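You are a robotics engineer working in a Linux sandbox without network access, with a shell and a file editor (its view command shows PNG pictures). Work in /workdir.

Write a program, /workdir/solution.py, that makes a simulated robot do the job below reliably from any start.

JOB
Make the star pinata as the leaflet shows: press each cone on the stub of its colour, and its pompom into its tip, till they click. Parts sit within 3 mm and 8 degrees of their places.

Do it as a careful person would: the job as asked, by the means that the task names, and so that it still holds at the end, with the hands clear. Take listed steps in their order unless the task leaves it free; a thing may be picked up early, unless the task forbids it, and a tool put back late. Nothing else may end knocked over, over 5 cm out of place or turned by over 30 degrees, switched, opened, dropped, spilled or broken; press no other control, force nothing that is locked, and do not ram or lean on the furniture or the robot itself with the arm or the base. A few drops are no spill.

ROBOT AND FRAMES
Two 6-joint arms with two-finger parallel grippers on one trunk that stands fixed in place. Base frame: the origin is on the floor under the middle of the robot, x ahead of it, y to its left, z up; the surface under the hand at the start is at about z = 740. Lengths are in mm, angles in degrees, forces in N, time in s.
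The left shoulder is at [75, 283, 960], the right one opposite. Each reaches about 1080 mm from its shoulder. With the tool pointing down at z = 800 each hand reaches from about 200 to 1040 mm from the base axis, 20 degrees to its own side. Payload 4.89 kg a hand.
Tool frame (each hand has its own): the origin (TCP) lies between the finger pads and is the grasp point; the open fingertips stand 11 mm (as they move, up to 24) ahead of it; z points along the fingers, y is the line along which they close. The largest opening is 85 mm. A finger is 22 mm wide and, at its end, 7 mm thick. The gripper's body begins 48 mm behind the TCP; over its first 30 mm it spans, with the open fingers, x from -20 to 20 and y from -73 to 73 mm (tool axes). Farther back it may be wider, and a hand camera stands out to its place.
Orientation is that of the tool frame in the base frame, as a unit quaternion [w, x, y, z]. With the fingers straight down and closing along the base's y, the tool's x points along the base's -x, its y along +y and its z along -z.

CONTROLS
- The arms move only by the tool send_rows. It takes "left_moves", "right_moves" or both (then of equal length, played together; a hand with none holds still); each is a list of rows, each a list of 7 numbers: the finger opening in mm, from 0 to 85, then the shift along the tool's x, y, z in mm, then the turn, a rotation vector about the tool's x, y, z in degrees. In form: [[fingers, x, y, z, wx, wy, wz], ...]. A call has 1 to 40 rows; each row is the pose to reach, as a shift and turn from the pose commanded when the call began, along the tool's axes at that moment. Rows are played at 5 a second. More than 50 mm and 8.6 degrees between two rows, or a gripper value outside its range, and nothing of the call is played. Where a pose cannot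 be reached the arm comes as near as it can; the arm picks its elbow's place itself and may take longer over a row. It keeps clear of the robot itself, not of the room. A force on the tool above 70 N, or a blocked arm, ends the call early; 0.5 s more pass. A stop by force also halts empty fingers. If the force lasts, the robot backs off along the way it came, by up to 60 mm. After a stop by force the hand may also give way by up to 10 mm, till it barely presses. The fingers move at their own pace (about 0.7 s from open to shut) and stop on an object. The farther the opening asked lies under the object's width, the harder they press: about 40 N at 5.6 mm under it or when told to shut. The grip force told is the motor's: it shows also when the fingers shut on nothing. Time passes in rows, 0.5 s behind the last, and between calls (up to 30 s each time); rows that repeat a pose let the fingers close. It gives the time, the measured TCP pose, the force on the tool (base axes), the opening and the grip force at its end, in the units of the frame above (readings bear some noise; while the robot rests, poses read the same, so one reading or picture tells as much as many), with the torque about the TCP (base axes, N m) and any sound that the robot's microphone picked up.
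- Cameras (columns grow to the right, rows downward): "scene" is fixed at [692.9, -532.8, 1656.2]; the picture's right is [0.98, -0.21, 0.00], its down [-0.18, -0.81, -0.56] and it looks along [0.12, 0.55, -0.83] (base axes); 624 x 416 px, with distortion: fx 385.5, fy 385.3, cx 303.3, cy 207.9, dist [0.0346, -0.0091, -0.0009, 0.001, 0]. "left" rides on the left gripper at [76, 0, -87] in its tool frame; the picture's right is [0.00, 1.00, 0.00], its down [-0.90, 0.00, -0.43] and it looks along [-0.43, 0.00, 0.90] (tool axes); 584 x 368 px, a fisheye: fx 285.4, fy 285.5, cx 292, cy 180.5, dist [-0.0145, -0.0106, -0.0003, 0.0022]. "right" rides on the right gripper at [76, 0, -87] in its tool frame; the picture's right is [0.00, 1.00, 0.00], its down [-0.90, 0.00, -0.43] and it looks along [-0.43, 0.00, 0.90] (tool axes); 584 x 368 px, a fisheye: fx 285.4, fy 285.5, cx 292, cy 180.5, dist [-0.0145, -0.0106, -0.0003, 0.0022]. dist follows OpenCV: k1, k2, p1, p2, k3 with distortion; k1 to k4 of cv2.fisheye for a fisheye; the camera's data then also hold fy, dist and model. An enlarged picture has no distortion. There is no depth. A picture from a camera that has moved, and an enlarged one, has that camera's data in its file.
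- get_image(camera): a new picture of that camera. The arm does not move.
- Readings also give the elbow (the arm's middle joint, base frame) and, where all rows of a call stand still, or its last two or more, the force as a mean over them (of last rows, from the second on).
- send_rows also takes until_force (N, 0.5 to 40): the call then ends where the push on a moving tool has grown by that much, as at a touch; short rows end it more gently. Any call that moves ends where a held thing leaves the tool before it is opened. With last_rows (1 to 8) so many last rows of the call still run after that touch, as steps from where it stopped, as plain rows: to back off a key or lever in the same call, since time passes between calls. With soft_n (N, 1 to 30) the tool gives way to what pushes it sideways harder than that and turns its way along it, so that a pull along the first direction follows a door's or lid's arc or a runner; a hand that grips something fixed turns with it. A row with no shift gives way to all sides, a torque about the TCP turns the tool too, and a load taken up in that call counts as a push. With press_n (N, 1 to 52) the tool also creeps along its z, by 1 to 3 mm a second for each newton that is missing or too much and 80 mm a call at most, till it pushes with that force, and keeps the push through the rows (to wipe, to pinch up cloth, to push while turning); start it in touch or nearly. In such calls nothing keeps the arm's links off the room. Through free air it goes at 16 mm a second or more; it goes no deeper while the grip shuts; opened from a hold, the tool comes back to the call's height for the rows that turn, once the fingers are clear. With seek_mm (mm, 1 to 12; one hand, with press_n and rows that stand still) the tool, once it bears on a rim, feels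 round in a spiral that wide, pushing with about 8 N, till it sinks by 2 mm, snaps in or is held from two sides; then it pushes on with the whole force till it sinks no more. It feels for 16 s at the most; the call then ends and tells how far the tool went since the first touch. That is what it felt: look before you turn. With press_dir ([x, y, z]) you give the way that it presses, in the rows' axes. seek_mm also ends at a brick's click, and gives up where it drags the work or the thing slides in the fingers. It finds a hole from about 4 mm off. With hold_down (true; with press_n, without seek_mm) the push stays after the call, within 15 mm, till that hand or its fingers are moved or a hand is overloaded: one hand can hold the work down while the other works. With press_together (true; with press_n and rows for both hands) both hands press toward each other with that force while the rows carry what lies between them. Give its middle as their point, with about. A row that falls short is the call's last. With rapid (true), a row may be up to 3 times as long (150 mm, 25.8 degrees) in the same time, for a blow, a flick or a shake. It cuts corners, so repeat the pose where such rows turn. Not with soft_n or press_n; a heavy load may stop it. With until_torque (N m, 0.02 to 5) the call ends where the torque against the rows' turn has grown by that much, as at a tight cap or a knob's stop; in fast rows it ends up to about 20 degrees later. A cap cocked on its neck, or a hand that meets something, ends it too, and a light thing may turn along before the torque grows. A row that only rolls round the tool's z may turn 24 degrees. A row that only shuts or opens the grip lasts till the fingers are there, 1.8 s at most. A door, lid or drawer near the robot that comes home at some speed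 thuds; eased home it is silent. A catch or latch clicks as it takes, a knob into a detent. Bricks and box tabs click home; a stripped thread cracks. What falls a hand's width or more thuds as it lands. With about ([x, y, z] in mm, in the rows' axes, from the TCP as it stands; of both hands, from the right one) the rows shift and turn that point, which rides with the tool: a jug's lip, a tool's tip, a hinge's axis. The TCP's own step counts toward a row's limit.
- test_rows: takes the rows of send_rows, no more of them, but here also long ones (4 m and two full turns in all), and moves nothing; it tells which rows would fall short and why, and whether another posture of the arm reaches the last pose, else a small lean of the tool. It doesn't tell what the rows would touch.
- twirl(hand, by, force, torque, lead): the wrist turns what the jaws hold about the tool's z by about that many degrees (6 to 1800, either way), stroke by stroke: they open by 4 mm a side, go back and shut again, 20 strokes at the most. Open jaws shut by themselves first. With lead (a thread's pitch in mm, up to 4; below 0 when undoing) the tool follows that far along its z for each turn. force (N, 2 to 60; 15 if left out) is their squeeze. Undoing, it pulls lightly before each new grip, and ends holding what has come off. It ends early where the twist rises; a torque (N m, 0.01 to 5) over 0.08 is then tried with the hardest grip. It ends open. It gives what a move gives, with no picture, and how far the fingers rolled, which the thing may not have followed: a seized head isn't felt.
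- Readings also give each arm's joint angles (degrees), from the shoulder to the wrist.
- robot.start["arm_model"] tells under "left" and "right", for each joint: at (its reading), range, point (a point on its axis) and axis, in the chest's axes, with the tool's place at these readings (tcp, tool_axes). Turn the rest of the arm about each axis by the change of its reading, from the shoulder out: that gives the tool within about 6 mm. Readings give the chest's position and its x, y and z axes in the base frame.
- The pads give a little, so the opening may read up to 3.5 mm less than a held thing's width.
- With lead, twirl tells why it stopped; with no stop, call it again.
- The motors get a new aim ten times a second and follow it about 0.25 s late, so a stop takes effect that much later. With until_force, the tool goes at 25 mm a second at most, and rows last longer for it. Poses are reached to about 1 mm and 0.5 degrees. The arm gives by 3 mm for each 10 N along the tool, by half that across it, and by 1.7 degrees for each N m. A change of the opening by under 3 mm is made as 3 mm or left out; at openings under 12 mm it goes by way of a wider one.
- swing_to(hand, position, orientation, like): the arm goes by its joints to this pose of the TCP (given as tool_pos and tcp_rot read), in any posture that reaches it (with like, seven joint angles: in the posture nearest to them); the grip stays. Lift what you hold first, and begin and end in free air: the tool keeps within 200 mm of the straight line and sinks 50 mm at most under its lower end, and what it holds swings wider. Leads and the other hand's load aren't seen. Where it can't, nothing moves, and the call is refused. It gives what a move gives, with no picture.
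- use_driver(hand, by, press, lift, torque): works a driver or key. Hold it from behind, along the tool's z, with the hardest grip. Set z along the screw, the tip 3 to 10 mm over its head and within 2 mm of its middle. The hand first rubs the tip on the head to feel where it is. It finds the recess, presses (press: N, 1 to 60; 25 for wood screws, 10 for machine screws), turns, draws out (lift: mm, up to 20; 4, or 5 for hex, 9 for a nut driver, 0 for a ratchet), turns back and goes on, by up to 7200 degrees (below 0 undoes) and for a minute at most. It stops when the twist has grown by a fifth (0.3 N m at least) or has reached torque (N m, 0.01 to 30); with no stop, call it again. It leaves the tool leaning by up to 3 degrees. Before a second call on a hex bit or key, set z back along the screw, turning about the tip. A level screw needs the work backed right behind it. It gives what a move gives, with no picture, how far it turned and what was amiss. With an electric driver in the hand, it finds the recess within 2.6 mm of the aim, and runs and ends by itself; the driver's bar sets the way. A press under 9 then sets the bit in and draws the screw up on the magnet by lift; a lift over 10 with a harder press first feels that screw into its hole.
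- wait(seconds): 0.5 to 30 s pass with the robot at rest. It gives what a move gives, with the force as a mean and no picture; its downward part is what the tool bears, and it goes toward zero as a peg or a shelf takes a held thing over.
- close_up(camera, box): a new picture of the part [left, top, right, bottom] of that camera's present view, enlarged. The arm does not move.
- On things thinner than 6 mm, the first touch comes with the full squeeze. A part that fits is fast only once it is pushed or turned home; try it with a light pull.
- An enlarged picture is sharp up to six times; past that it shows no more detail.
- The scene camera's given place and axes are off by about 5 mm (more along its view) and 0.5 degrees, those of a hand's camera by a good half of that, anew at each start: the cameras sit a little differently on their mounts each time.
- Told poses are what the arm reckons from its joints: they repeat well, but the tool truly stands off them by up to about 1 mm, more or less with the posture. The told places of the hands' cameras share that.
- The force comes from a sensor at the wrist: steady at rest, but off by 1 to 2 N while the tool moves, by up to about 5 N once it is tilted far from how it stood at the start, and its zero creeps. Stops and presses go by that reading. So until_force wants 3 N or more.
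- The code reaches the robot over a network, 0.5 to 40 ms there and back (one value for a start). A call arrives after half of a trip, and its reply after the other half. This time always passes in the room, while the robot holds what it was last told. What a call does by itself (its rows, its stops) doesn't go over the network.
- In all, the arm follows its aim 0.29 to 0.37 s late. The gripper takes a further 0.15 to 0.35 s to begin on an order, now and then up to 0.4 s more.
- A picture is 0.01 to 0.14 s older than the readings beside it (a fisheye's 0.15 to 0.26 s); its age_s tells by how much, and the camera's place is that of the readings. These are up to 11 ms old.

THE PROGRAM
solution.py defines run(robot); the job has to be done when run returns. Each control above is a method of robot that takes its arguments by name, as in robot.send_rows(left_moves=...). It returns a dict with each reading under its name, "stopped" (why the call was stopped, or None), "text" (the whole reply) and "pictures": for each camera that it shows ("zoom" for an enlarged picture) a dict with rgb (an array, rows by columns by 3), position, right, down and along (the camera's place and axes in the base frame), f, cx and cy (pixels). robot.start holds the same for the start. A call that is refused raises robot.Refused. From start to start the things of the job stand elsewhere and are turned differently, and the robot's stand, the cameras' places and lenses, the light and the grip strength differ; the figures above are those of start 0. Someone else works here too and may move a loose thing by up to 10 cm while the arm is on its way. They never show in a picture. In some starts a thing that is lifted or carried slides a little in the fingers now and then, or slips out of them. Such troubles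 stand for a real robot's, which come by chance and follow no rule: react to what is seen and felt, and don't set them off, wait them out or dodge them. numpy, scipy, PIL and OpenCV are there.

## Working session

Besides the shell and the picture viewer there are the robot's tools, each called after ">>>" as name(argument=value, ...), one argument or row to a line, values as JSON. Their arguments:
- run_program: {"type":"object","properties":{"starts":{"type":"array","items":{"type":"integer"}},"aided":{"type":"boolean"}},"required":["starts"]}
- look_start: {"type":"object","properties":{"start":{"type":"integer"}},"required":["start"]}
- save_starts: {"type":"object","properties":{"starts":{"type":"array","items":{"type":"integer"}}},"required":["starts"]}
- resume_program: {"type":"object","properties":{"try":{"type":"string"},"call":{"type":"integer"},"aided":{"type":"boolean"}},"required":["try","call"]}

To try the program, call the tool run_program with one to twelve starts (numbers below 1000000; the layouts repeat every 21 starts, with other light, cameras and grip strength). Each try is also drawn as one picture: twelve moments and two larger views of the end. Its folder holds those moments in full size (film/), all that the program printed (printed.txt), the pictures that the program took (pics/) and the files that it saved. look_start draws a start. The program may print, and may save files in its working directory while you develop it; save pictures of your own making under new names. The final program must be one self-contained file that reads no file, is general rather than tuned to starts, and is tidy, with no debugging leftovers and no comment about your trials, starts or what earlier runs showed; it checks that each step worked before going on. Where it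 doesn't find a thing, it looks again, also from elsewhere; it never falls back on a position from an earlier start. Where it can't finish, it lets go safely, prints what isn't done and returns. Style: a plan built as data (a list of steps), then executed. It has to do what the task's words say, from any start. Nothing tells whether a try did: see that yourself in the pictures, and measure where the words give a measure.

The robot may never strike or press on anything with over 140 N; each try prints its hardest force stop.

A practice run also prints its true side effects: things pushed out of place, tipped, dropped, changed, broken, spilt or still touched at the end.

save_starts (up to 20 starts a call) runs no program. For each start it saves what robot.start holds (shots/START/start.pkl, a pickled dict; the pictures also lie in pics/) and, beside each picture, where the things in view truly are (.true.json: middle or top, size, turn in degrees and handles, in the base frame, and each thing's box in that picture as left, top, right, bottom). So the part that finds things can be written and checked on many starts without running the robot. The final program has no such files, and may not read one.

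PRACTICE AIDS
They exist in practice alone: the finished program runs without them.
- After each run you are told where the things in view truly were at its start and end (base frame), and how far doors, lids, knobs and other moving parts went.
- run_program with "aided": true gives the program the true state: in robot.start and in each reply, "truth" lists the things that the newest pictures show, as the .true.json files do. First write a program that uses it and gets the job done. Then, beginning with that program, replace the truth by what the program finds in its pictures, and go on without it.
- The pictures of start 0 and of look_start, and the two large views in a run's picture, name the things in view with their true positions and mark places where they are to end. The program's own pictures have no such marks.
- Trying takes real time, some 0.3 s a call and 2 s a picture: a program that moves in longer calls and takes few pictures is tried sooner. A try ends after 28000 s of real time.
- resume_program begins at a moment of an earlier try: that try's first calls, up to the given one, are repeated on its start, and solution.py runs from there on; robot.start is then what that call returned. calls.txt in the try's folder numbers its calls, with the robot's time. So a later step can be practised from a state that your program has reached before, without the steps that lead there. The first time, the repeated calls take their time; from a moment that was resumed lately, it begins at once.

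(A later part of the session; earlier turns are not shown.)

```bash
cd /workdir && cat src/60_work.py
```

```text
# ------------------------------------------------------------------ the work

def name_of(part):
    return f"the {part[1]} {part[0]}"


def middle_of(part, pose):
    return pose.p + pose.z * CONE[-1][0] / 2 * (part[0] == "cone")


def misfit(pose, seat, along=0.0):
    """How far a point on a part's axis lies beside its seat's axis, how far out the part is, and its lean."""
    return (norm(seat.inverse().apply(pose.p + along * pose.z)[:2]), float((pose.p - seat.p) @ seat.z), angle(pose.z, seat.z))


class Maker:
    """Carries out the plan's steps. A step raises Trouble unless it is seen or felt to have worked."""

    def __init__(self, robot):
        self.rig, self.world = Rig(robot), World()
        self.hands = list(self.rig.hands.values())
        self.overview = []  # the pictures of the last survey
        self.holder, self.spot = None, None  # the hand that holds the pot, the pot's place for the work
        self.sights = []  # the directions from which the present joint has been watched

    # -------------------------------------------------------------- moving about

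    def solids_for(self, hand):
        return self.world.solids(hands=[self.rig.other(hand)])

    def go(self, hand, goal, opening=None, settle=1, margin=15.0):
        """Takes a clear way to the goal; tells whether there was one."""
        route = find_route(hand, goal, hand.gap if opening is None else opening, self.solids_for(hand), margin)
        if route:
            hand.opening, hand.way_back = hand.opening if opening is None else opening, route[-2::-1] + [hand.pose]
            if not hand.move(*route, settle=settle):
                raise Trouble(f"the {hand.side} hand was stopped on its way")
        return bool(route)

    def get_to(self, hand, goal, opening=None, settle=1):
        """Like go, but if need be the other hand makes way, or this one goes round by its place of rest."""
        other = self.rig.other(hand)
        for aside in [None] + [each for each in (other, hand) if each is not self.holder and not each.load]:
            if aside and not any(self.go(aside, rest_pose(aside), settle=0, margin=margin) for margin in (15.0, 6.0)):
                continue
            if self.go(hand, goal, opening, settle):
                return True
        return self.go(hand, goal, opening, settle, margin=6.0)

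    def travel(self, hand, goal, opening=None, settle=1):
        if not self.get_to(hand, goal, opening, settle):
            raise Trouble(f"the {hand.side} hand finds no clear way")

    def park(self, hand):
        """Takes the hand out of the way, unless it is."""
        self.let_go(hand)
        if hand.pose.p[1] * hand.arm.side < 330 or hand.pose.p[2] < 1050:
            self.travel(hand, rest_pose(hand), settle=0)

    def view_from(self, hand, target, wishes, reserved=(), **options):
        """Goes to the best place for a look at the target, off the other hand's reserved poses; tells whether it did."""
        for room in (18.0, 8.0) if reserved else (0.0,):
            places = viewpoints(hand, target, wishes, self.solids_for(hand), **options)
            places = (pose for pose in places if hand.keeps_off(pose, reserved, room))
            if any(self.go(hand, pose, VIEWING, settle=2) for pose in itertools.islice(places, 6)):
                return True
        return False

    # -------------------------------------------------------------- looking

    def survey(self):
        """Finds everything on the table, from further places too as long as something is missing."""
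        self.overview = []
        for places in SURVEYS:
            for hand in self.hands:
                self.park(self.rig.other(hand))
                for x, y in places:
                    pose = Pose(np.array([x, y * hand.arm.side, 1150.0]), frame(heading(0, -86), heading(180)))
                    if self.go(hand, within_reach(hand.arm, pose), 85.0, settle=2):
                        self.overview.append(hand.look())
            if self.notice() and len(self.world.loose) + len(self.world.fitted) == len(PARTS):
                return
        if not self.notice():
            raise Trouble("the pot is not in sight")

    def notice(self):
        """Reads the survey's pictures; tells whether they show the pot."""
        world = self.world
        pot = find_pot(self.overview, world.fitted)
        if pot is None:
            return False
        world.pot = pot
        world.leaflet = world.leaflet or find_leaflet(self.overview)
        world.table = find_table(self.overview) if world.table is None else world.table
        views = [view.without(world.covers()) for view in self.overview]
        world.loose = {}
        for colour in COLOURS:
            rest = views
            for kind in [kind for kind in SEAT if (kind, colour) not in world.fitted]:
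                score, pose = find_part(rest, kind, colour)
                if score > (0.5 if kind == "cone" else 0.4):
                    world.loose[kind, colour] = pose
                    rest = [view.without([pose.apply(1.15 * OUTLINE[kind])]) for view in views]  # one patch is not two parts
        for kind in BOARDS:
            places = [pose.p for part, pose in world.loose.items() if part[0] == kind]
            near = world.boards[kind].p if kind in world.boards else np.median(places, axis=0) if places else None
            board = None if near is None else find_board(views, kind, near)
            if board:
                world.boards[kind] = board
        return world.table is not None

    def calibrate(self):
        """Learns how the hand cameras sit on their mounts, from views of the pot."""
        world, views = self.world, []
        for hand in self.hands:
            self.park(self.rig.other(hand))
            side, home = hand.arm.side, azimuth_of(hand.arm.base - world.pot.p)
            for aside, rise, distance, roll in CALIBRATION:
                wishes = [(farther / 50 + abs(higher) / 10 + 2 * (1 - share), heading(home + side * aside * share, rise + higher),
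                           distance + farther) for farther in (0, 50, 110, 180) for higher in (0, 12, -10) for share in (1, 0.5)]
                if self.view_from(hand, world.pot.p, wishes, rolls=(side * roll,)):
                    views.append(hand.look(world.pot.p + 12 * UP, 88))
        pot, errors = fit_cameras(views, world.pot)
        agreeing = [view.side for view in views if pot_likeness(view, pot, []) > 0.88]
        if len(agreeing) < len(views) or any(agreeing.count(hand.side) < 3 for hand in self.hands):
            raise Trouble("the views of the pot do not agree")
        for hand in self.hands:
            hand.mount_error = errors[hand.side]
        for view in self.overview:
            view.correct(errors[view.side])
        self.notice()
        world.pot = pot

    def locate_pot(self, hand):
        """Finds the pot anew from where the hand is."""
        world = self.world
        score, pot = refit_pot(hand.look(world.pot.p + 15 * UP, 135 if world.fitted else 95), world.pot, world.fitted)
        if score < 0.75:
            view = hand.look()
            found = find_pot([view], world.fitted)
            if found and pot_likeness(view, found, world.fitted) > max(score, 0.6):
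                pot = found
            elif score < 0.6:
                raise Trouble("the pot is not where it was")
        world.pot = pot

    def locate(self, part, views):
        """Finds a loose part and its neighbours in close views; gives the views that agree on it."""
        world = self.world
        score, pose = find_part(views, *part, prior=world.loose[part])
        if len(views) > 1 and (score < 0.5 or any((likeness([view], rough_pieces(*part), pose) or 1) < 0.45 for view in views)):
            return self.locate(part, views[-1:])
        if score < 0.5:
            return []
        world.loose[part] = pose
        for other, before in list(world.loose.items()):
            if other != part and norm(before.p - pose.p) < 260:
                score, now = find_part(views, *other, prior=before)
                if score > 0.6 and norm(now.p - before.p) < 140:
                    world.loose[other] = now
            now = world.loose[other]
            if other[0] == "pompom" and norm(now.p - pose.p) < 60:
                world.loose[other] = resting_pompom(views, other[1], now.p, world.ground(now.p))
        return views

    def joint_views(self, hand):
        """A picture by this hand and one by the other of the held part at its joint."""
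        part, load = hand.load
        target = (self.world.joint(part) + middle_of(part, hand.pose.times(load))) / 2
        return [each.look(target, 80 if part[0] == "cone" else 45) for each in (hand, self.rig.other(hand))]

    def measure(self, hand):
        """Finds the held part and the pot anew; tells whether both were seen."""
        world, (part, load) = self.world, hand.load
        poses = find_held(self.joint_views(hand), part, hand.pose.times(load), hand.pose, upright(world.pot), world.fitted)
        if poses:
            hand.load, world.pot = (part, load_pose(hand.pose, poses[0])), poses[1]
        return bool(poses)

    def way_left(self, hand):
        """How far the held part, which has been slid on, still is from its seat."""
        world, (part, load) = self.world, hand.load
        views, pose = self.joint_views(hand), hand.pose.times(load)
        pose, world.pot = fit_joint(views, part, pose, align(views, part, pose, upright(world.pot), world.fitted), world.fitted)
        beside, out, _ = misfit(pose, world.seat(part))
        return out if beside < 4 and (likeness(views, part_pieces(*part), pose) or 0) > 0.45 else math.inf

    # -------------------------------------------------------------- the pot

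    def hold(self, hand, azimuth):
        """Takes the pot by its top, with the camera towards the azimuth."""
        world = self.world
        tool, width, way = pot_grip(world, azimuth)
        if hand is self.holder:
            if angle(hand.pose.R[:, 0], tool.R[:, 0]) < 5:
                return
            self.holder = None
            hand.set_gap(width + 18)
            if not hand.move(tool, turn=20.0):
                raise Trouble("the hand was stopped at the pot")
        else:
            for _ in range(3):
                self.travel(hand, tool.shifted(way * UP), width + 18, settle=2)
                self.locate_pot(hand)
                tool = pot_grip(world, azimuth)[0]
                if norm((tool.p - hand.pose.p)[:2]) < 8:
                    break
            above = hand.pose
            if not hand.move(tool.shifted((way - 8) * UP), tool, step=5.0, until_force=7):
                hand.move(above)
                raise Trouble("the hand met something at the pot")
        hand.set_gap(width - SQUEEZE["cone"] - 0.7 if ("cone", TOP) in world.fitted else 0)
        self.holder = hand
        if not hand.firm_up() or abs(hand.gap - width) > 4.5:
            raise Trouble("the fingers did not shut on the pot")

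    def let_go(self, hand):
        if hand is self.holder:
            _, width, way = pot_grip(self.world, 0)
            hand.set_gap(width + 18)
            self.holder = None
            hand.move(hand.pose.shifted(way * UP), step=25.0, settle=0)

    def shift_pot(self, hand, place, turn):
        """Slides the pot to a place and turns it by so many degrees."""
        world, other = self.world, self.rig.other(hand)
        yaw = azimuth_of(world.pot.R[:, 0]) + turn
        self.let_go(other)
        swept = Solids()
        for share in np.linspace(0, 1, 13):
            swept.add_pot(slid(world.pot, np.r_[(place - world.pot.p)[:2], turn] * share), world.fitted)
        swept.balls += [np.r_[p, 125.0] for p in np.linspace(world.pot.p, place, 3) + 200 * UP]
        if swept.clearance(other.balls(other.pose, other.gap)) < 15:
            self.park(other)
        azimuths = [180 - turn / 2 + aside for aside in (0, 30, -30, 60, -60, 90, -90)]
        for azimuth in [azimuth_of(hand.pose.R[:, 0])] * (hand is self.holder) + azimuths:
            tool = pot_grip(world, azimuth)[0]
            if follows(hand.arm, [tool] + pot_path(world.pot, place, turn, tool)):
                break
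        else:
            raise Trouble("the pot is out of reach")
        self.hold(hand, azimuth)
        turn += wrap(yaw - turn - azimuth_of(world.pot.R[:, 0]))
        grip, path = hand.pose.inverse().times(world.pot), pot_path(world.pot, place, turn, hand.pose)
        middle = len(path) // 2 if abs(turn) > 140 else 0  # a call's rows stay under half a turn
        done = hand.play(path[:middle]) and hand.play(path[middle:] + path[-1:] * 2)
        world.pot = upright(hand.pose.times(grip))
        if not done:
            raise Trouble("the pot would not move")
        self.locate_pot(hand)
        if norm((world.pot.p - place)[:2]) > 12:
            raise Trouble("the pot did not follow the hand")

    def station(self, kind):
        """Slides the pot to where both hands can work at it, clear of the parts of this kind."""
        world = self.world
        self.spot = choose_station(world, kind, self.hands)
        if self.spot is None:
            raise Trouble("there is no free place for the pot")
        if norm((self.spot - world.pot.p)[:2]) > 15:
            sides = [pose.p[1] - world.pot.p[1] for part, pose in world.loose.items() if part[0] == kind]
            hands = self.hands[::-1] if sum(sides) > 0 else self.hands
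            hand = next((hand for hand in hands if hand.arm.reaches(pot_grip(world, 180)[0].shifted(80 * UP))), hands[0])
            # A pot that is pulled straight by its top tips over; one that turns meanwhile slides lightly.
            places = np.linspace(world.pot.p, self.spot, 1 + math.ceil(norm(self.spot - world.pot.p) / 40))
            for place, turn in zip(places[1:], itertools.cycle((100.0, -100.0))):
                self.shift_pot(hand, place, turn)

    def present(self, part, hand):
        """The other hand turns the part's joint towards this hand, and makes way."""
        world, helper = self.world, self.rig.other(hand)
        self.let_go(hand)
        if self.spot is None or norm((self.spot - world.pot.p)[:2]) > 25:
            self.station(part[0])
        if part[1] != TOP:
            yaw = hand.arm.side * SERVING + 60 * RING.index(part[1])
            for _ in range(4):  # the pot may lag behind the fingers
                turn = wrap(yaw - azimuth_of(world.pot.R[:, 0]))
                if abs(turn) < 8:
                    break
                self.shift_pot(helper, world.pot.p, turn)
            else:
                raise Trouble("the pot does not turn with the hand")
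        self.park(helper)

    # -------------------------------------------------------------- the parts

    def look_for(self, part, hand, views):
        """Adds a picture from where the hand is to the views of a loose part, and finds it in them."""
        world = self.world
        close = hand.look(middle_of(part, world.loose[part]), 85 if part[0] == "cone" else 50)
        views = self.locate(part, views[-2:] + [close.without(world.covers())])
        if not views and not self.locate(part, [hand.look().without(world.covers())]):
            raise Trouble(f"{name_of(part)} is not where it was")
        return views

    def approach(self, part, hand, to_set):
        """Brings the hand before a loose part, looking till it is sure of it; gives the grasp, or None."""
        world, views, grasp = self.world, [], None
        for _ in range(6):
            pose = world.loose[part]
            if grasp and not self.go(hand, grasp.tool.backed(APPROACH), grasp.opening, settle=2):
                world.failed.append(grasp.tool)
                grasp = None
            if not grasp:
                wishes = [wish for wish in finding_wishes(part[0], pose, hand.arm)
                          if all(angle(wish[1], view.camera.p - pose.p) > 25 for view in views)]
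                if not self.view_from(hand, middle_of(part, pose), wishes):
                    return None
            before, views = grasp, self.look_for(part, hand, views)
            grasp = choose_grasp(world, part, world.loose[part], hand, to_set, steady=bool(before)) if views else None
            if len(views) > 1:
                if grasp is None:
                    return None
                ready = grasp.tool.backed(APPROACH)
                if norm(ready.p - hand.pose.p) < 30 and norm(spin_of(ready.R.T @ hand.pose.R)) < 25:
                    self.travel(hand, ready, grasp.opening, settle=0)
                    return grasp
        raise Trouble(f"the views of {name_of(part)} do not agree")

    def take(self, part, hand, grasp):
        """Goes in, shuts the fingers on the part and lifts it."""
        world, ready = self.world, hand.pose
        hand.move(grasp.tool, step=5.0, until_force=5)
        if norm(hand.pose.p - grasp.tool.p) < 2.5:
            load = load_pose(hand.pose, world.loose[part])
            width = pinched_width(part[0], load)
            hand.set_gap(width - SQUEEZE[part[0]])
            if hand.firm_up() and abs(hand.gap - width) < 4.5:
                hand.load = (part, load)
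                del world.loose[part]
                hand.move(*lifting_path(world, hand), step=14.0, settle=0)
                return self.check_load(hand)
            hand.set_gap(max(grasp.opening, hand.gap + 6))
        world.failed.append(grasp.tool)
        hand.move(ready, step=15.0)
        raise Trouble(f"the fingers did not get round {name_of(part)}")

    def check_load(self, hand):
        """Makes sure that the hand still has its load."""
        if not hand.firm_up():
            part, hand.load = hand.load[0], None
            raise Trouble(f"{name_of(part)} slipped out of the fingers")

    def release(self, hand):
        """Lets go of the load and backs off; gives the pose at which it was left."""
        pose, hand.load = hand.pose.times(hand.load[1]), None
        hand.set_gap(hand.gap + RELEASE + 1)
        hand.move(hand.pose.backed(APPROACH), step=14.0, settle=0)
        return pose

    def put_down(self, hand, worker):
        """Lays the held part on a free spot where the worker can take it well."""
        world, part = self.world, hand.load[0]
        for tool in itertools.islice(landing_poses(world, hand, worker), 6):
            if self.go(hand, tool.shifted(25 * UP)):
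                self.check_load(hand)
                hand.move(tool.shifted(-5 * UP), step=3.0, settle=0, until_force=4)
                world.loose[part] = self.release(hand)
                return
        raise Trouble(f"there is no place to put {name_of(part)} down")

    def fetch(self, part, hand):
        """Takes the part so that it can be set on; one that lies badly is first laid elsewhere."""
        for _ in range(4):
            grasp = self.approach(part, hand, to_set=True)
            if grasp:
                self.take(part, hand, grasp)
                if grasp.direct:
                    return
                self.put_down(hand, hand)
            else:
                self.free(part, hand)
                self.present(part, hand)
        raise Trouble(f"{name_of(part)} can't be taken well")

    def free(self, part, worker):
        """Gets a part that the worker can't take into the open, or else one of its neighbours out of the way."""
        world, helper = self.world, self.rig.other(worker)

        def apart(other):
            return norm(middle_of(other, world.loose[other]) - middle_of(part, world.loose[part]))

        near = [other for other in sorted(world.loose, key=apart) if apart(other) < 130]
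        for other, hand in itertools.product(near[:4], (worker, helper)):
            if choose_grasp(world, other, world.loose[other], hand):
                self.park(self.rig.other(hand))
                grasp = self.approach(other, hand, to_set=False)
                if grasp:
                    self.take(other, hand, grasp)
                    return self.put_down(hand, worker)
        self.spot = None
        raise Trouble(f"{name_of(part)} is out of the fingers' reach")

    def watch(self, hand, seated):
        """Takes the other hand to a new sight of the held part's joint, clear of this hand's ways; gives its place."""
        helper, joint = self.rig.other(hand), self.world.joint(hand.load[0])
        if not self.view_from(helper, joint, watching_wishes(self.world, hand, self.sights), [seated, seated.backed(APPROACH)]):
            raise Trouble("there is no place to watch from")
        self.sights.append(helper.pose.times(helper.mount).p - joint)
        return helper.pose.p

    def line_up(self, part, hand):
        """Brings the held part before its joint, correcting by both cameras; gives the tool's pose for its seat."""
        world, helper, kind = self.world, self.rig.other(hand), part[0]
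        lead, near, tolerance = (0.0, STANDOFF, 3.0) if kind == "cone" else (-PEG_END, 5.0, 1.0)
        aligned, lookout = False, None
        for again in (False,) + (True,) * 6:
            setting = setting_pose(world, part, hand.load[1], hand, hand.gap, 0.0 if again else 1.0, hand.pose if again else None)
            if setting is None:
                raise Trouble(f"{name_of(part)} lies badly in the fingers")
            seated = setting[1]
            goal = seated.shifted(world.seat(part).z * (OVERLAP[kind] + (near if again else STANDOFF)))
            if aligned and norm(spin_of(goal.R.T @ hand.pose.R)) < 8:
                hand.move(goal, step=4.0, turn=3.0)
                return seated
            if not helper.keeps_off(helper.pose, [goal, seated]):
                self.park(helper)
            self.travel(hand, goal, settle=2)
            self.check_load(hand)
            if not again or norm(helper.pose.p - lookout) > 5:
                lookout = self.watch(hand, seated)
            if not self.measure(hand):
                self.locate_pot(helper)
                lookout = self.watch(hand, seated)
                if not self.measure(hand):
                    raise Trouble(f"{name_of(part)} is not seen before its joint")
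            beside, out, lean = misfit(hand.pose.times(hand.load[1]), world.seat(part), lead)
            aligned = beside < tolerance and lean < 4 and abs(out - OVERLAP[kind] - near) < 4
        raise Trouble(f"{name_of(part)} does not line up")

    def set_on(self, part, hand):
        """Slides the held part on, presses it till it clicks, and only then lets go of it."""
        self.sights = []
        for _ in range(3):
            seated = self.line_up(part, hand)
            before, clicks = hand.pose, self.rig.clicks
            hand.move(seated, step=2.5, until_force=5)
            out = self.way_left(hand)
            if self.rig.clicks == clicks and out < 6:
                self.press(part, hand, out)
            if self.rig.clicks > clicks:
                self.world.fitted.append(part)
                self.release(hand)
                return
            hand.move(before, step=4.0)
        raise Trouble(f"{name_of(part)} does not click")

    def press(self, part, hand, out):
        """Pushes the held part, which is so far out, till it clicks; the other hand pushes on the far side of the pot."""
        rig, helper = self.rig, self.rig.other(hand)
        axis = self.world.seat(part).z
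        ways = {hand: -axis}
        if part[1] != TOP:
            tool = backing_pose(self.world, part, helper, hand)
            if tool is None or not self.get_to(helper, tool.backed(8), 0.0, settle=0):
                return
            helper.move(tool.backed(-1), step=2.0, until_force=3)
            ways[helper] = tool.z
        clicks, start, rest = rig.clicks, hand.pose.p, {each: each.force for each in ways}

        def push_with(force, most):
            lacking = {each: force - (rest[each] - each.force) @ way for each, way in ways.items()}
            rig.nudge({each: way * min(lacking[each] * GIVE, most) for each, way in ways.items()})

        for force in PUSHES:
            push_with(force, 3.5)
            if rig.clicks > clicks or (start - hand.pose.p) @ axis > out + 4:
                break
        push_with(0, 0)
        if helper in ways:
            helper.move(helper.pose.backed(CLEAR), step=20.0, settle=0)

    def check(self, part, hand):
        """Makes sure by eye that a part that has clicked sits at its place."""
        world, (kind, colour) = self.world, part
        for again in (False, True):
            middle = middle_of(part, world.seat(part))
            if again and not self.view_from(hand, middle, finding_wishes(kind, world.seat(part), hand.arm)):
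                break
            view = hand.look(middle, 110 if kind == "cone" else 60)
            others = [each for each in world.fitted if each != part]
            pot = align([view], part, world.seat(part), upright(world.pot), others)
            pose, pot = fit_joint([view], part, pot.times(stub_pose(colour, SEAT[kind])), pot, others)
            seat = pot.times(stub_pose(colour, SEAT[kind]))
            aside = norm(cross(pose.p - seat.p, unit(view.camera.p - seat.p)))  # one picture tells little of depth
            seen = (likeness([view], part_pieces(*part), pose) or 0) > 0.55
            if seen and aside < 3 and (kind == "pompom" or angle(pose.z, seat.z) < 8):
                world.pot = upright(pot)
                return
        if not seen:
            world.fitted.remove(part)
        raise Trouble(f"{name_of(part)} is not seen at its place")

    def fit(self, kind, colour):
        """Puts one part on and presses it till it clicks."""
        world, part = self.world, (kind, colour)
        if part not in world.fitted + list(world.loose):
            raise Trouble(f"{name_of(part)} is not in sight")
        hand = self.hands[bool(world.loose.get(part, world.pot).p[1] < world.pot.p[1])]
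        if part not in world.fitted:
            self.present(part, hand)
            self.fetch(part, hand)
            self.set_on(part, hand)
        self.check(part, hand)

    def inspect(self):
        """Looks once more at the finished star."""
        world, missing = self.world, set(PARTS)
        for hand in self.hands:
            self.park(self.rig.other(hand))
            home = azimuth_of(hand.arm.base - world.pot.p)
            wishes = [(abs(rise - 62) / 20 + distance / 200, heading(home, rise), distance)
                      for rise in (62, 50) for distance in (400, 340)]
            if self.view_from(hand, world.pot.p + 40 * UP, wishes, rolls=(0,)):
                self.locate_pot(hand)
                view = hand.look(world.pot.p + 40 * UP, 200)
                missing -= {part for part in PARTS if (likeness([view], part_pieces(*part), world.seat(part)) or 0) > 0.3}
        if missing:
            raise Trouble(" and ".join(map(name_of, sorted(missing))) + " can't be seen on the star")

    # -------------------------------------------------------------- after trouble

    def clear_hands(self):
        """Leaves both hands empty and out of the way."""
        for hand in self.hands:
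            if hand.load and not hand.grips:
                hand.load = None
            if hand.load:
                self.park(self.rig.other(hand))
                self.put_down(hand, hand)
        for hand in sorted(self.hands, key=lambda hand: hand is self.holder):
            try:
                self.park(hand)
            except Trouble:  # with no clear way known, the hand feels its way back and up
                hand.move(hand.pose.backed(40), hand.pose.backed(40).shifted(40 * UP), step=5.0, until_force=6)
                self.park(hand)

    def recover(self):
        self.clear_hands()
        self.survey()


def carry_out(maker, step):
    """Tries a step, after trouble again with a fresh look; tells whether it worked."""
    name, *arguments = step
    for attempt in range(ATTEMPTS):
        try:
            if attempt:
                maker.recover()
            getattr(maker, name)(*arguments)
            return True
        except Exception as trouble:  # whatever went wrong, the hands have yet to be cleared
            print(f"{' '.join(step)}: {trouble}")
    return False


def run(robot):
    maker = Maker(robot)
    left = list(itertools.dropwhile(lambda step: carry_out(maker, step), PLAN))
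    try:
        maker.clear_hands()
    except Exception as trouble:
        print(f"The hands are not clear: {trouble}")
    print("Not done: " + ", ".join(" ".join(step) for step in left) if left else "The star pinata is finished.")
```

```bash
cd /workdir && cat src/30_view.py
```

```text
# ------------------------------------------------------------------ pictures

def camera_pose(picture):
    axes = np.array([picture["right"], picture["down"], picture["along"]], float).T
    return Pose(np.array(picture["position"], float), Rotation.from_matrix(axes).as_matrix())


class View:
    """An enlarged picture with its camera and a colour label for each pixel."""

    def __init__(self, picture, side, mount_error):
        self.side, self.told = side, camera_pose(picture)
        self.f, self.centre = float(picture["f"]), np.array([picture["cx"], picture["cy"]], float)
        self.correct(mount_error)
        self.rgb = np.asarray(picture["rgb"], np.float32) / 255
        self.hidden = np.zeros(self.rgb.shape[:2], np.uint8)
        self.hands = np.zeros_like(self.hidden)  # where a hand may be
        hue, saturation, value = cv2.split(cv2.cvtColor(cv2.GaussianBlur(self.rgb, (0, 0), 0.8), cv2.COLOR_RGB2HSV))
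        masks = {colour: (np.abs(wrap(hue - h)) < width) & (saturation > least) & (value > 0.1)
                 for colour, (h, width, least) in COLOURS.items()}
        for colour, (h, width, least, darkest, lightest) in SHADES.items():
            masks[colour] |= (np.abs(hue - h) < width) & (saturation > least) & (value > darkest) & (value < lightest)
        masks["wood"] = (np.abs(hue - 27) < 16) & (saturation > 0.2) & (value > 0.15) & ~masks["orange"] & ~masks["yellow"]
        masks["white"] = (saturation < 0.2) & (value > 0.8 * np.median(value))
        self.mask = {name: mask.astype(np.uint8) for name, mask in masks.items()}
        drab = ~np.any(list(masks.values()), 0) | (value < 0.18) | masks["wood"] & (value < 0.5 * np.median(value))
        self.drab = cv2.dilate(cv2.erode(drab.astype(np.uint8), np.ones((5, 5))), np.ones((9, 9)))  # what may be a hand

    def correct(self, error):
        self.camera = self.told.times(Pose(np.array(error[:3], float), spin(error[3:])))

    def project(self, points):
        v = (points - self.camera.p) @ self.camera.R
        return v[..., :2] / np.maximum(v[..., 2:], 5.0) * self.f + self.centre

    def rays(self, pixels):
        pixels = np.asarray(pixels, float)
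        v = np.concatenate([(pixels - self.centre) / self.f, np.ones(pixels.shape[:-1] + (1,))], -1)
        return v @ self.camera.R.T / np.linalg.norm(v, axis=-1, keepdims=True)

    def on_level(self, pixels, z):
        rays = self.rays(pixels)
        return self.camera.p + rays * (z - self.camera.p[2]) / np.minimum(rays[..., 2:], -1e-3)

    def scale(self, point):
        """Pixels to the mm at a point."""
        return self.f / max((point - self.camera.p) @ self.camera.z, 5.0)

    def sample(self, image, pixels, outside=0.0):
        grid = np.asarray(pixels, np.float32)
        flat = grid.reshape(-1, grid.shape[-2], 2)
        blocks = [cv2.remap(image, flat[i:i + 30000], None, cv2.INTER_LINEAR, borderValue=[outside] * 3)
                  for i in range(0, len(flat), 30000)]
        return np.concatenate(blocks).reshape(grid.shape[:-1] + image.shape[2:])

    def sees(self, points):
        pixels = np.atleast_2d(self.project(points))
        return self.sample(self.hidden, pixels, 1) == 0

    def paint(self, points, canvas=None):
        """The filled outline of a convex body."""
        canvas = np.zeros_like(self.hidden) if canvas is None else canvas
        pixels = np.clip(self.project(points), -20000, 20000).astype(np.float32)
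        cv2.fillConvexPoly(canvas, np.round(cv2.convexHull(pixels) * 4).astype(np.int32), 1, shift=2)
        return canvas

    def without(self, bodies):
        """The same view with these convex bodies marked as hiding what lies behind them."""
        view = copy.copy(self)
        view.hidden = self.hidden.copy()
        for points in bodies:
            if ((points - self.camera.p) @ self.camera.z).min() > 10:
                self.paint(points, view.hidden)
        return view

    def hide(self, pose, boxes):
        """Marks what a hand covers: the drab pixels within its boxes."""
        corners = [pose.apply(list(itertools.product(*zip(np.subtract(lo, 2), np.add(hi, 2))))) for lo, hi, _ in boxes]
        self.hands |= self.without(corners).hidden
        self.hidden |= self.hands & self.drab

    def facing(self, ring, least):
        """The sides of a ring that face the camera, as indices of their two ends."""
        outward, sight = ring - ring.mean(0), self.camera.p - ring
        first = np.flatnonzero((outward * sight).sum(1) > least * norm(outward[0]) * norm(sight[0]))
        return first, (first + 1) % len(ring)

    def edges(self, pieces, index, reach):
        """Finds the picture's edges across the outline of one piece.

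        Gives for each edge two of the piece's points with the share between them, the
        outline's normal, and the edge's pixel. A piece without a colour takes any edge.
        """
        points, colour, seam = pieces[index]
        pixels = self.project(points)
        if seam:
            hull, follow = self.facing(points[:len(points) // 2], 0.3)
            inner = pixels[hull + len(points) // 2]
        else:
            hull = cv2.convexHull(pixels.astype(np.float32), returnPoints=False)[:, 0]
            follow, inner = np.roll(hull, -1), pixels.mean(0)
        if len(hull) < 3 or np.ptp(pixels, axis=0).max() > 4000:
            return None
        run = pixels[follow] - pixels[hull]
        length = np.maximum(np.linalg.norm(run, axis=1), 1e-6)
        start = np.r_[0, np.cumsum(length)]
        along = np.arange(0, start[-1], np.clip(start[-1] / 150, 2.5, 8.0))
        k = np.searchsorted(start, along, "right") - 1
        share = (along - start[k]) / length[k]
        spot = pixels[hull[k]] + run[k] * share[:, None]
        normal = np.c_[run[k, 1], -run[k, 0]] / length[k, None]
        normal *= np.sign(((pixels[hull] - inner)[k] * normal).sum(1))[:, None]

        cover = self.hidden.copy()
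        for other in pieces[:index] + pieces[index + 1:]:
            if other.colour and colour in (other.colour, None) and not (seam or other.seam):
                self.paint(other.points, cover)
        free = self.sample(cover, spot + 1.5 * normal, 1) == 0
        reach = max(2.0, round(reach * self.scale(points.mean(0))))
        shade = round(3 * self.scale(points.mean(0)))  # a shaded rim may lose its colour this far in
        offset = np.arange(-reach - 4 - shade, reach + 4.1, 0.5)
        line = spot[:, None] + normal[:, None] * offset[None, :, None]
        profile = self.sample(self.rgb, line)
        slope = np.linalg.norm(profile[:, 4:] - profile[:, :-4], axis=2) ** 2
        slope = np.pad(slope, ((0, 0), (2, 2)))
        if colour is None:
            score = np.sqrt(slope) / (profile.mean((1, 2))[:, None] + 0.05) / 0.12
            nearness = 1 - 0.5 * (offset / reach) ** 2
        else:
            inside = self.sample(self.mask[colour].astype(np.float32), line, 0.5)
            last = np.maximum.accumulate(np.where(inside > 0.9, np.arange(len(offset)), -len(offset)), 1)
            tint = np.take_along_axis(profile, np.maximum(last, 0)[..., None], 1)
            alike = np.linalg.norm(profile - tint, axis=2) < np.minimum(0.1, 0.35 * np.linalg.norm(tint, axis=2))
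            inside[alike & (np.arange(len(offset)) - last < 2 * shade)] = 1
            inside[self.sample(self.hidden, line) > 0] = 0.5
            score = cv2.filter2D(inside, -1, np.r_[np.ones(7), 0, -np.ones(7)][None] / 7)
            nearness = 1 - 0.15 * np.abs(offset) / reach
        best = np.argmax((score * nearness)[:, 8 + 2 * shade:-8], 1) + 8 + 2 * shade
        good = free & (score[np.arange(len(best)), best] > 0.75)
        window = best[:, None] + np.arange(-5, 6)
        weight = np.take_along_axis(slope, window, 1)
        weight = np.maximum(weight - 0.3 * weight.max(1, keepdims=True), 0) + 1e-12
        edge = spot + normal * ((weight * offset[window]).sum(1) / weight.sum(1))[:, None]
        if not good.any():
            return None
        return hull[k][good], follow[k][good], share[good], normal[good], edge[good]


def fit_outlines(views, bodies, place, spread, reaches):
    """Moves bodies till their outlines lie on the pictures' edges.

    bodies are lists of pieces; place(x) gives their poses (and may correct the cameras).
    The result x is held near zero with the given spread; the reaches (mm) narrow the search in turn.
    """
    spread = np.asarray(spread, float)
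    x = np.zeros(len(spread))
    for reach in reaches:
        poses, found = place(x), []
        pieces = [piece._replace(points=pose.apply(piece.points)) for pose, body in zip(poses, bodies) for piece in body]
        for b, body in enumerate(bodies):
            for view in views:
                rows = []
                for i, (points, _, _) in enumerate(body, sum(map(len, bodies[:b]))):
                    hit = view.edges(pieces, i, reach)
                    if hit:
                        first, second, share, normal, edge = hit
                        rows.append(np.c_[points[first] + (points[second] - points[first]) * share[:, None],
                                          normal, edge])
                if rows:
                    rows = np.vstack(rows)
                    found.append((b, view, rows, view.scale(poses[b].apply(rows[:, :3].mean(0)))))

        def residuals(x):
            poses = place(x)
            gaps = [((view.project(poses[b].apply(rows[:, :3])) - rows[:, 5:]) * rows[:, 3:5]).sum(1) / scale
                    for b, view, rows, scale in found]
            gap = np.concatenate(gaps + [np.zeros(0)]) / max(0.25, reach / 4)
            return np.r_[0.5 * np.sign(gap) * np.sqrt(np.log1p(gap ** 2)), x / spread]

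        x = least_squares(residuals, x, x_scale=spread, max_nfev=8).x
    return x


def nudged(pose, x):
    """The pose shifted by x[:3] and leant by x[3:5] about its own x and y."""
    return Pose(pose.p + x[:3], pose.R @ spin([x[3], x[4], 0]))


def slid(pot, x):
    """The pot shifted on the table by x[:2] and turned by x[2]."""
    return Pose(pot.p + [x[0], x[1], 0], spin([0, 0, x[2]]) @ pot.R)


def likeness(views, pieces, pose):
    """How well the first piece's colour fills its outline, but for its band, and ends there: 0 to 1; None if unseen."""
    points, colour, scores = pose.apply(pieces[0].points), pieces[0].colour, []
    rings = [pose.apply(piece.points[:len(piece.points) // 2]) for piece in pieces if piece.seam]
    for view in views:
        if ((points - view.camera.p) @ view.camera.z).min() < 30:
            continue
        hull = cv2.convexHull(view.project(points).astype(np.float32))[:, 0]
        rim = math.ceil(5 * view.scale(points[0]))
        low = np.maximum(np.floor(hull.min(0)).astype(int) - rim, 0)
        high = np.minimum(np.ceil(hull.max(0)).astype(int) + rim + 1, view.hidden.shape[::-1])
        if (high <= low).any():
            continue
        window = np.s_[low[1]:high[1], low[0]:high[0]]
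        corners = np.round((hull - low) * 4).astype(np.int32)
        shape = cv2.fillConvexPoly(np.zeros_like(view.hidden[window]), corners, 1, shift=2)
        around = cv2.polylines(shape.copy(), [corners], True, 1, 2 * rim, shift=2) > shape
        for piece in pieces[1:]:
            if piece.colour and not piece.seam:
                around &= view.paint(pose.apply(piece.points))[window] == 0
        band = np.zeros_like(shape)
        if rings:
            first, second = view.facing(rings[0], 0.0)
            lower, upper = np.round((view.project(np.array(rings)) - low) * 4).astype(np.int32)
            cv2.fillPoly(band, list(np.stack([lower[first], lower[second], upper[second], upper[first]], 1)), 1, shift=2)
        shown, tinted = view.hidden[window] == 0, view.mask[colour][window] > 0
        inside = shown & (shape > 0)
        if inside.sum() > 0.3 * cv2.contourArea(hull):
            scores.append((inside & (tinted ^ (band > 0))).sum() / (inside.sum() + (around & shown & tinted).sum()))
    return float(np.mean(scores)) if scores else None
```

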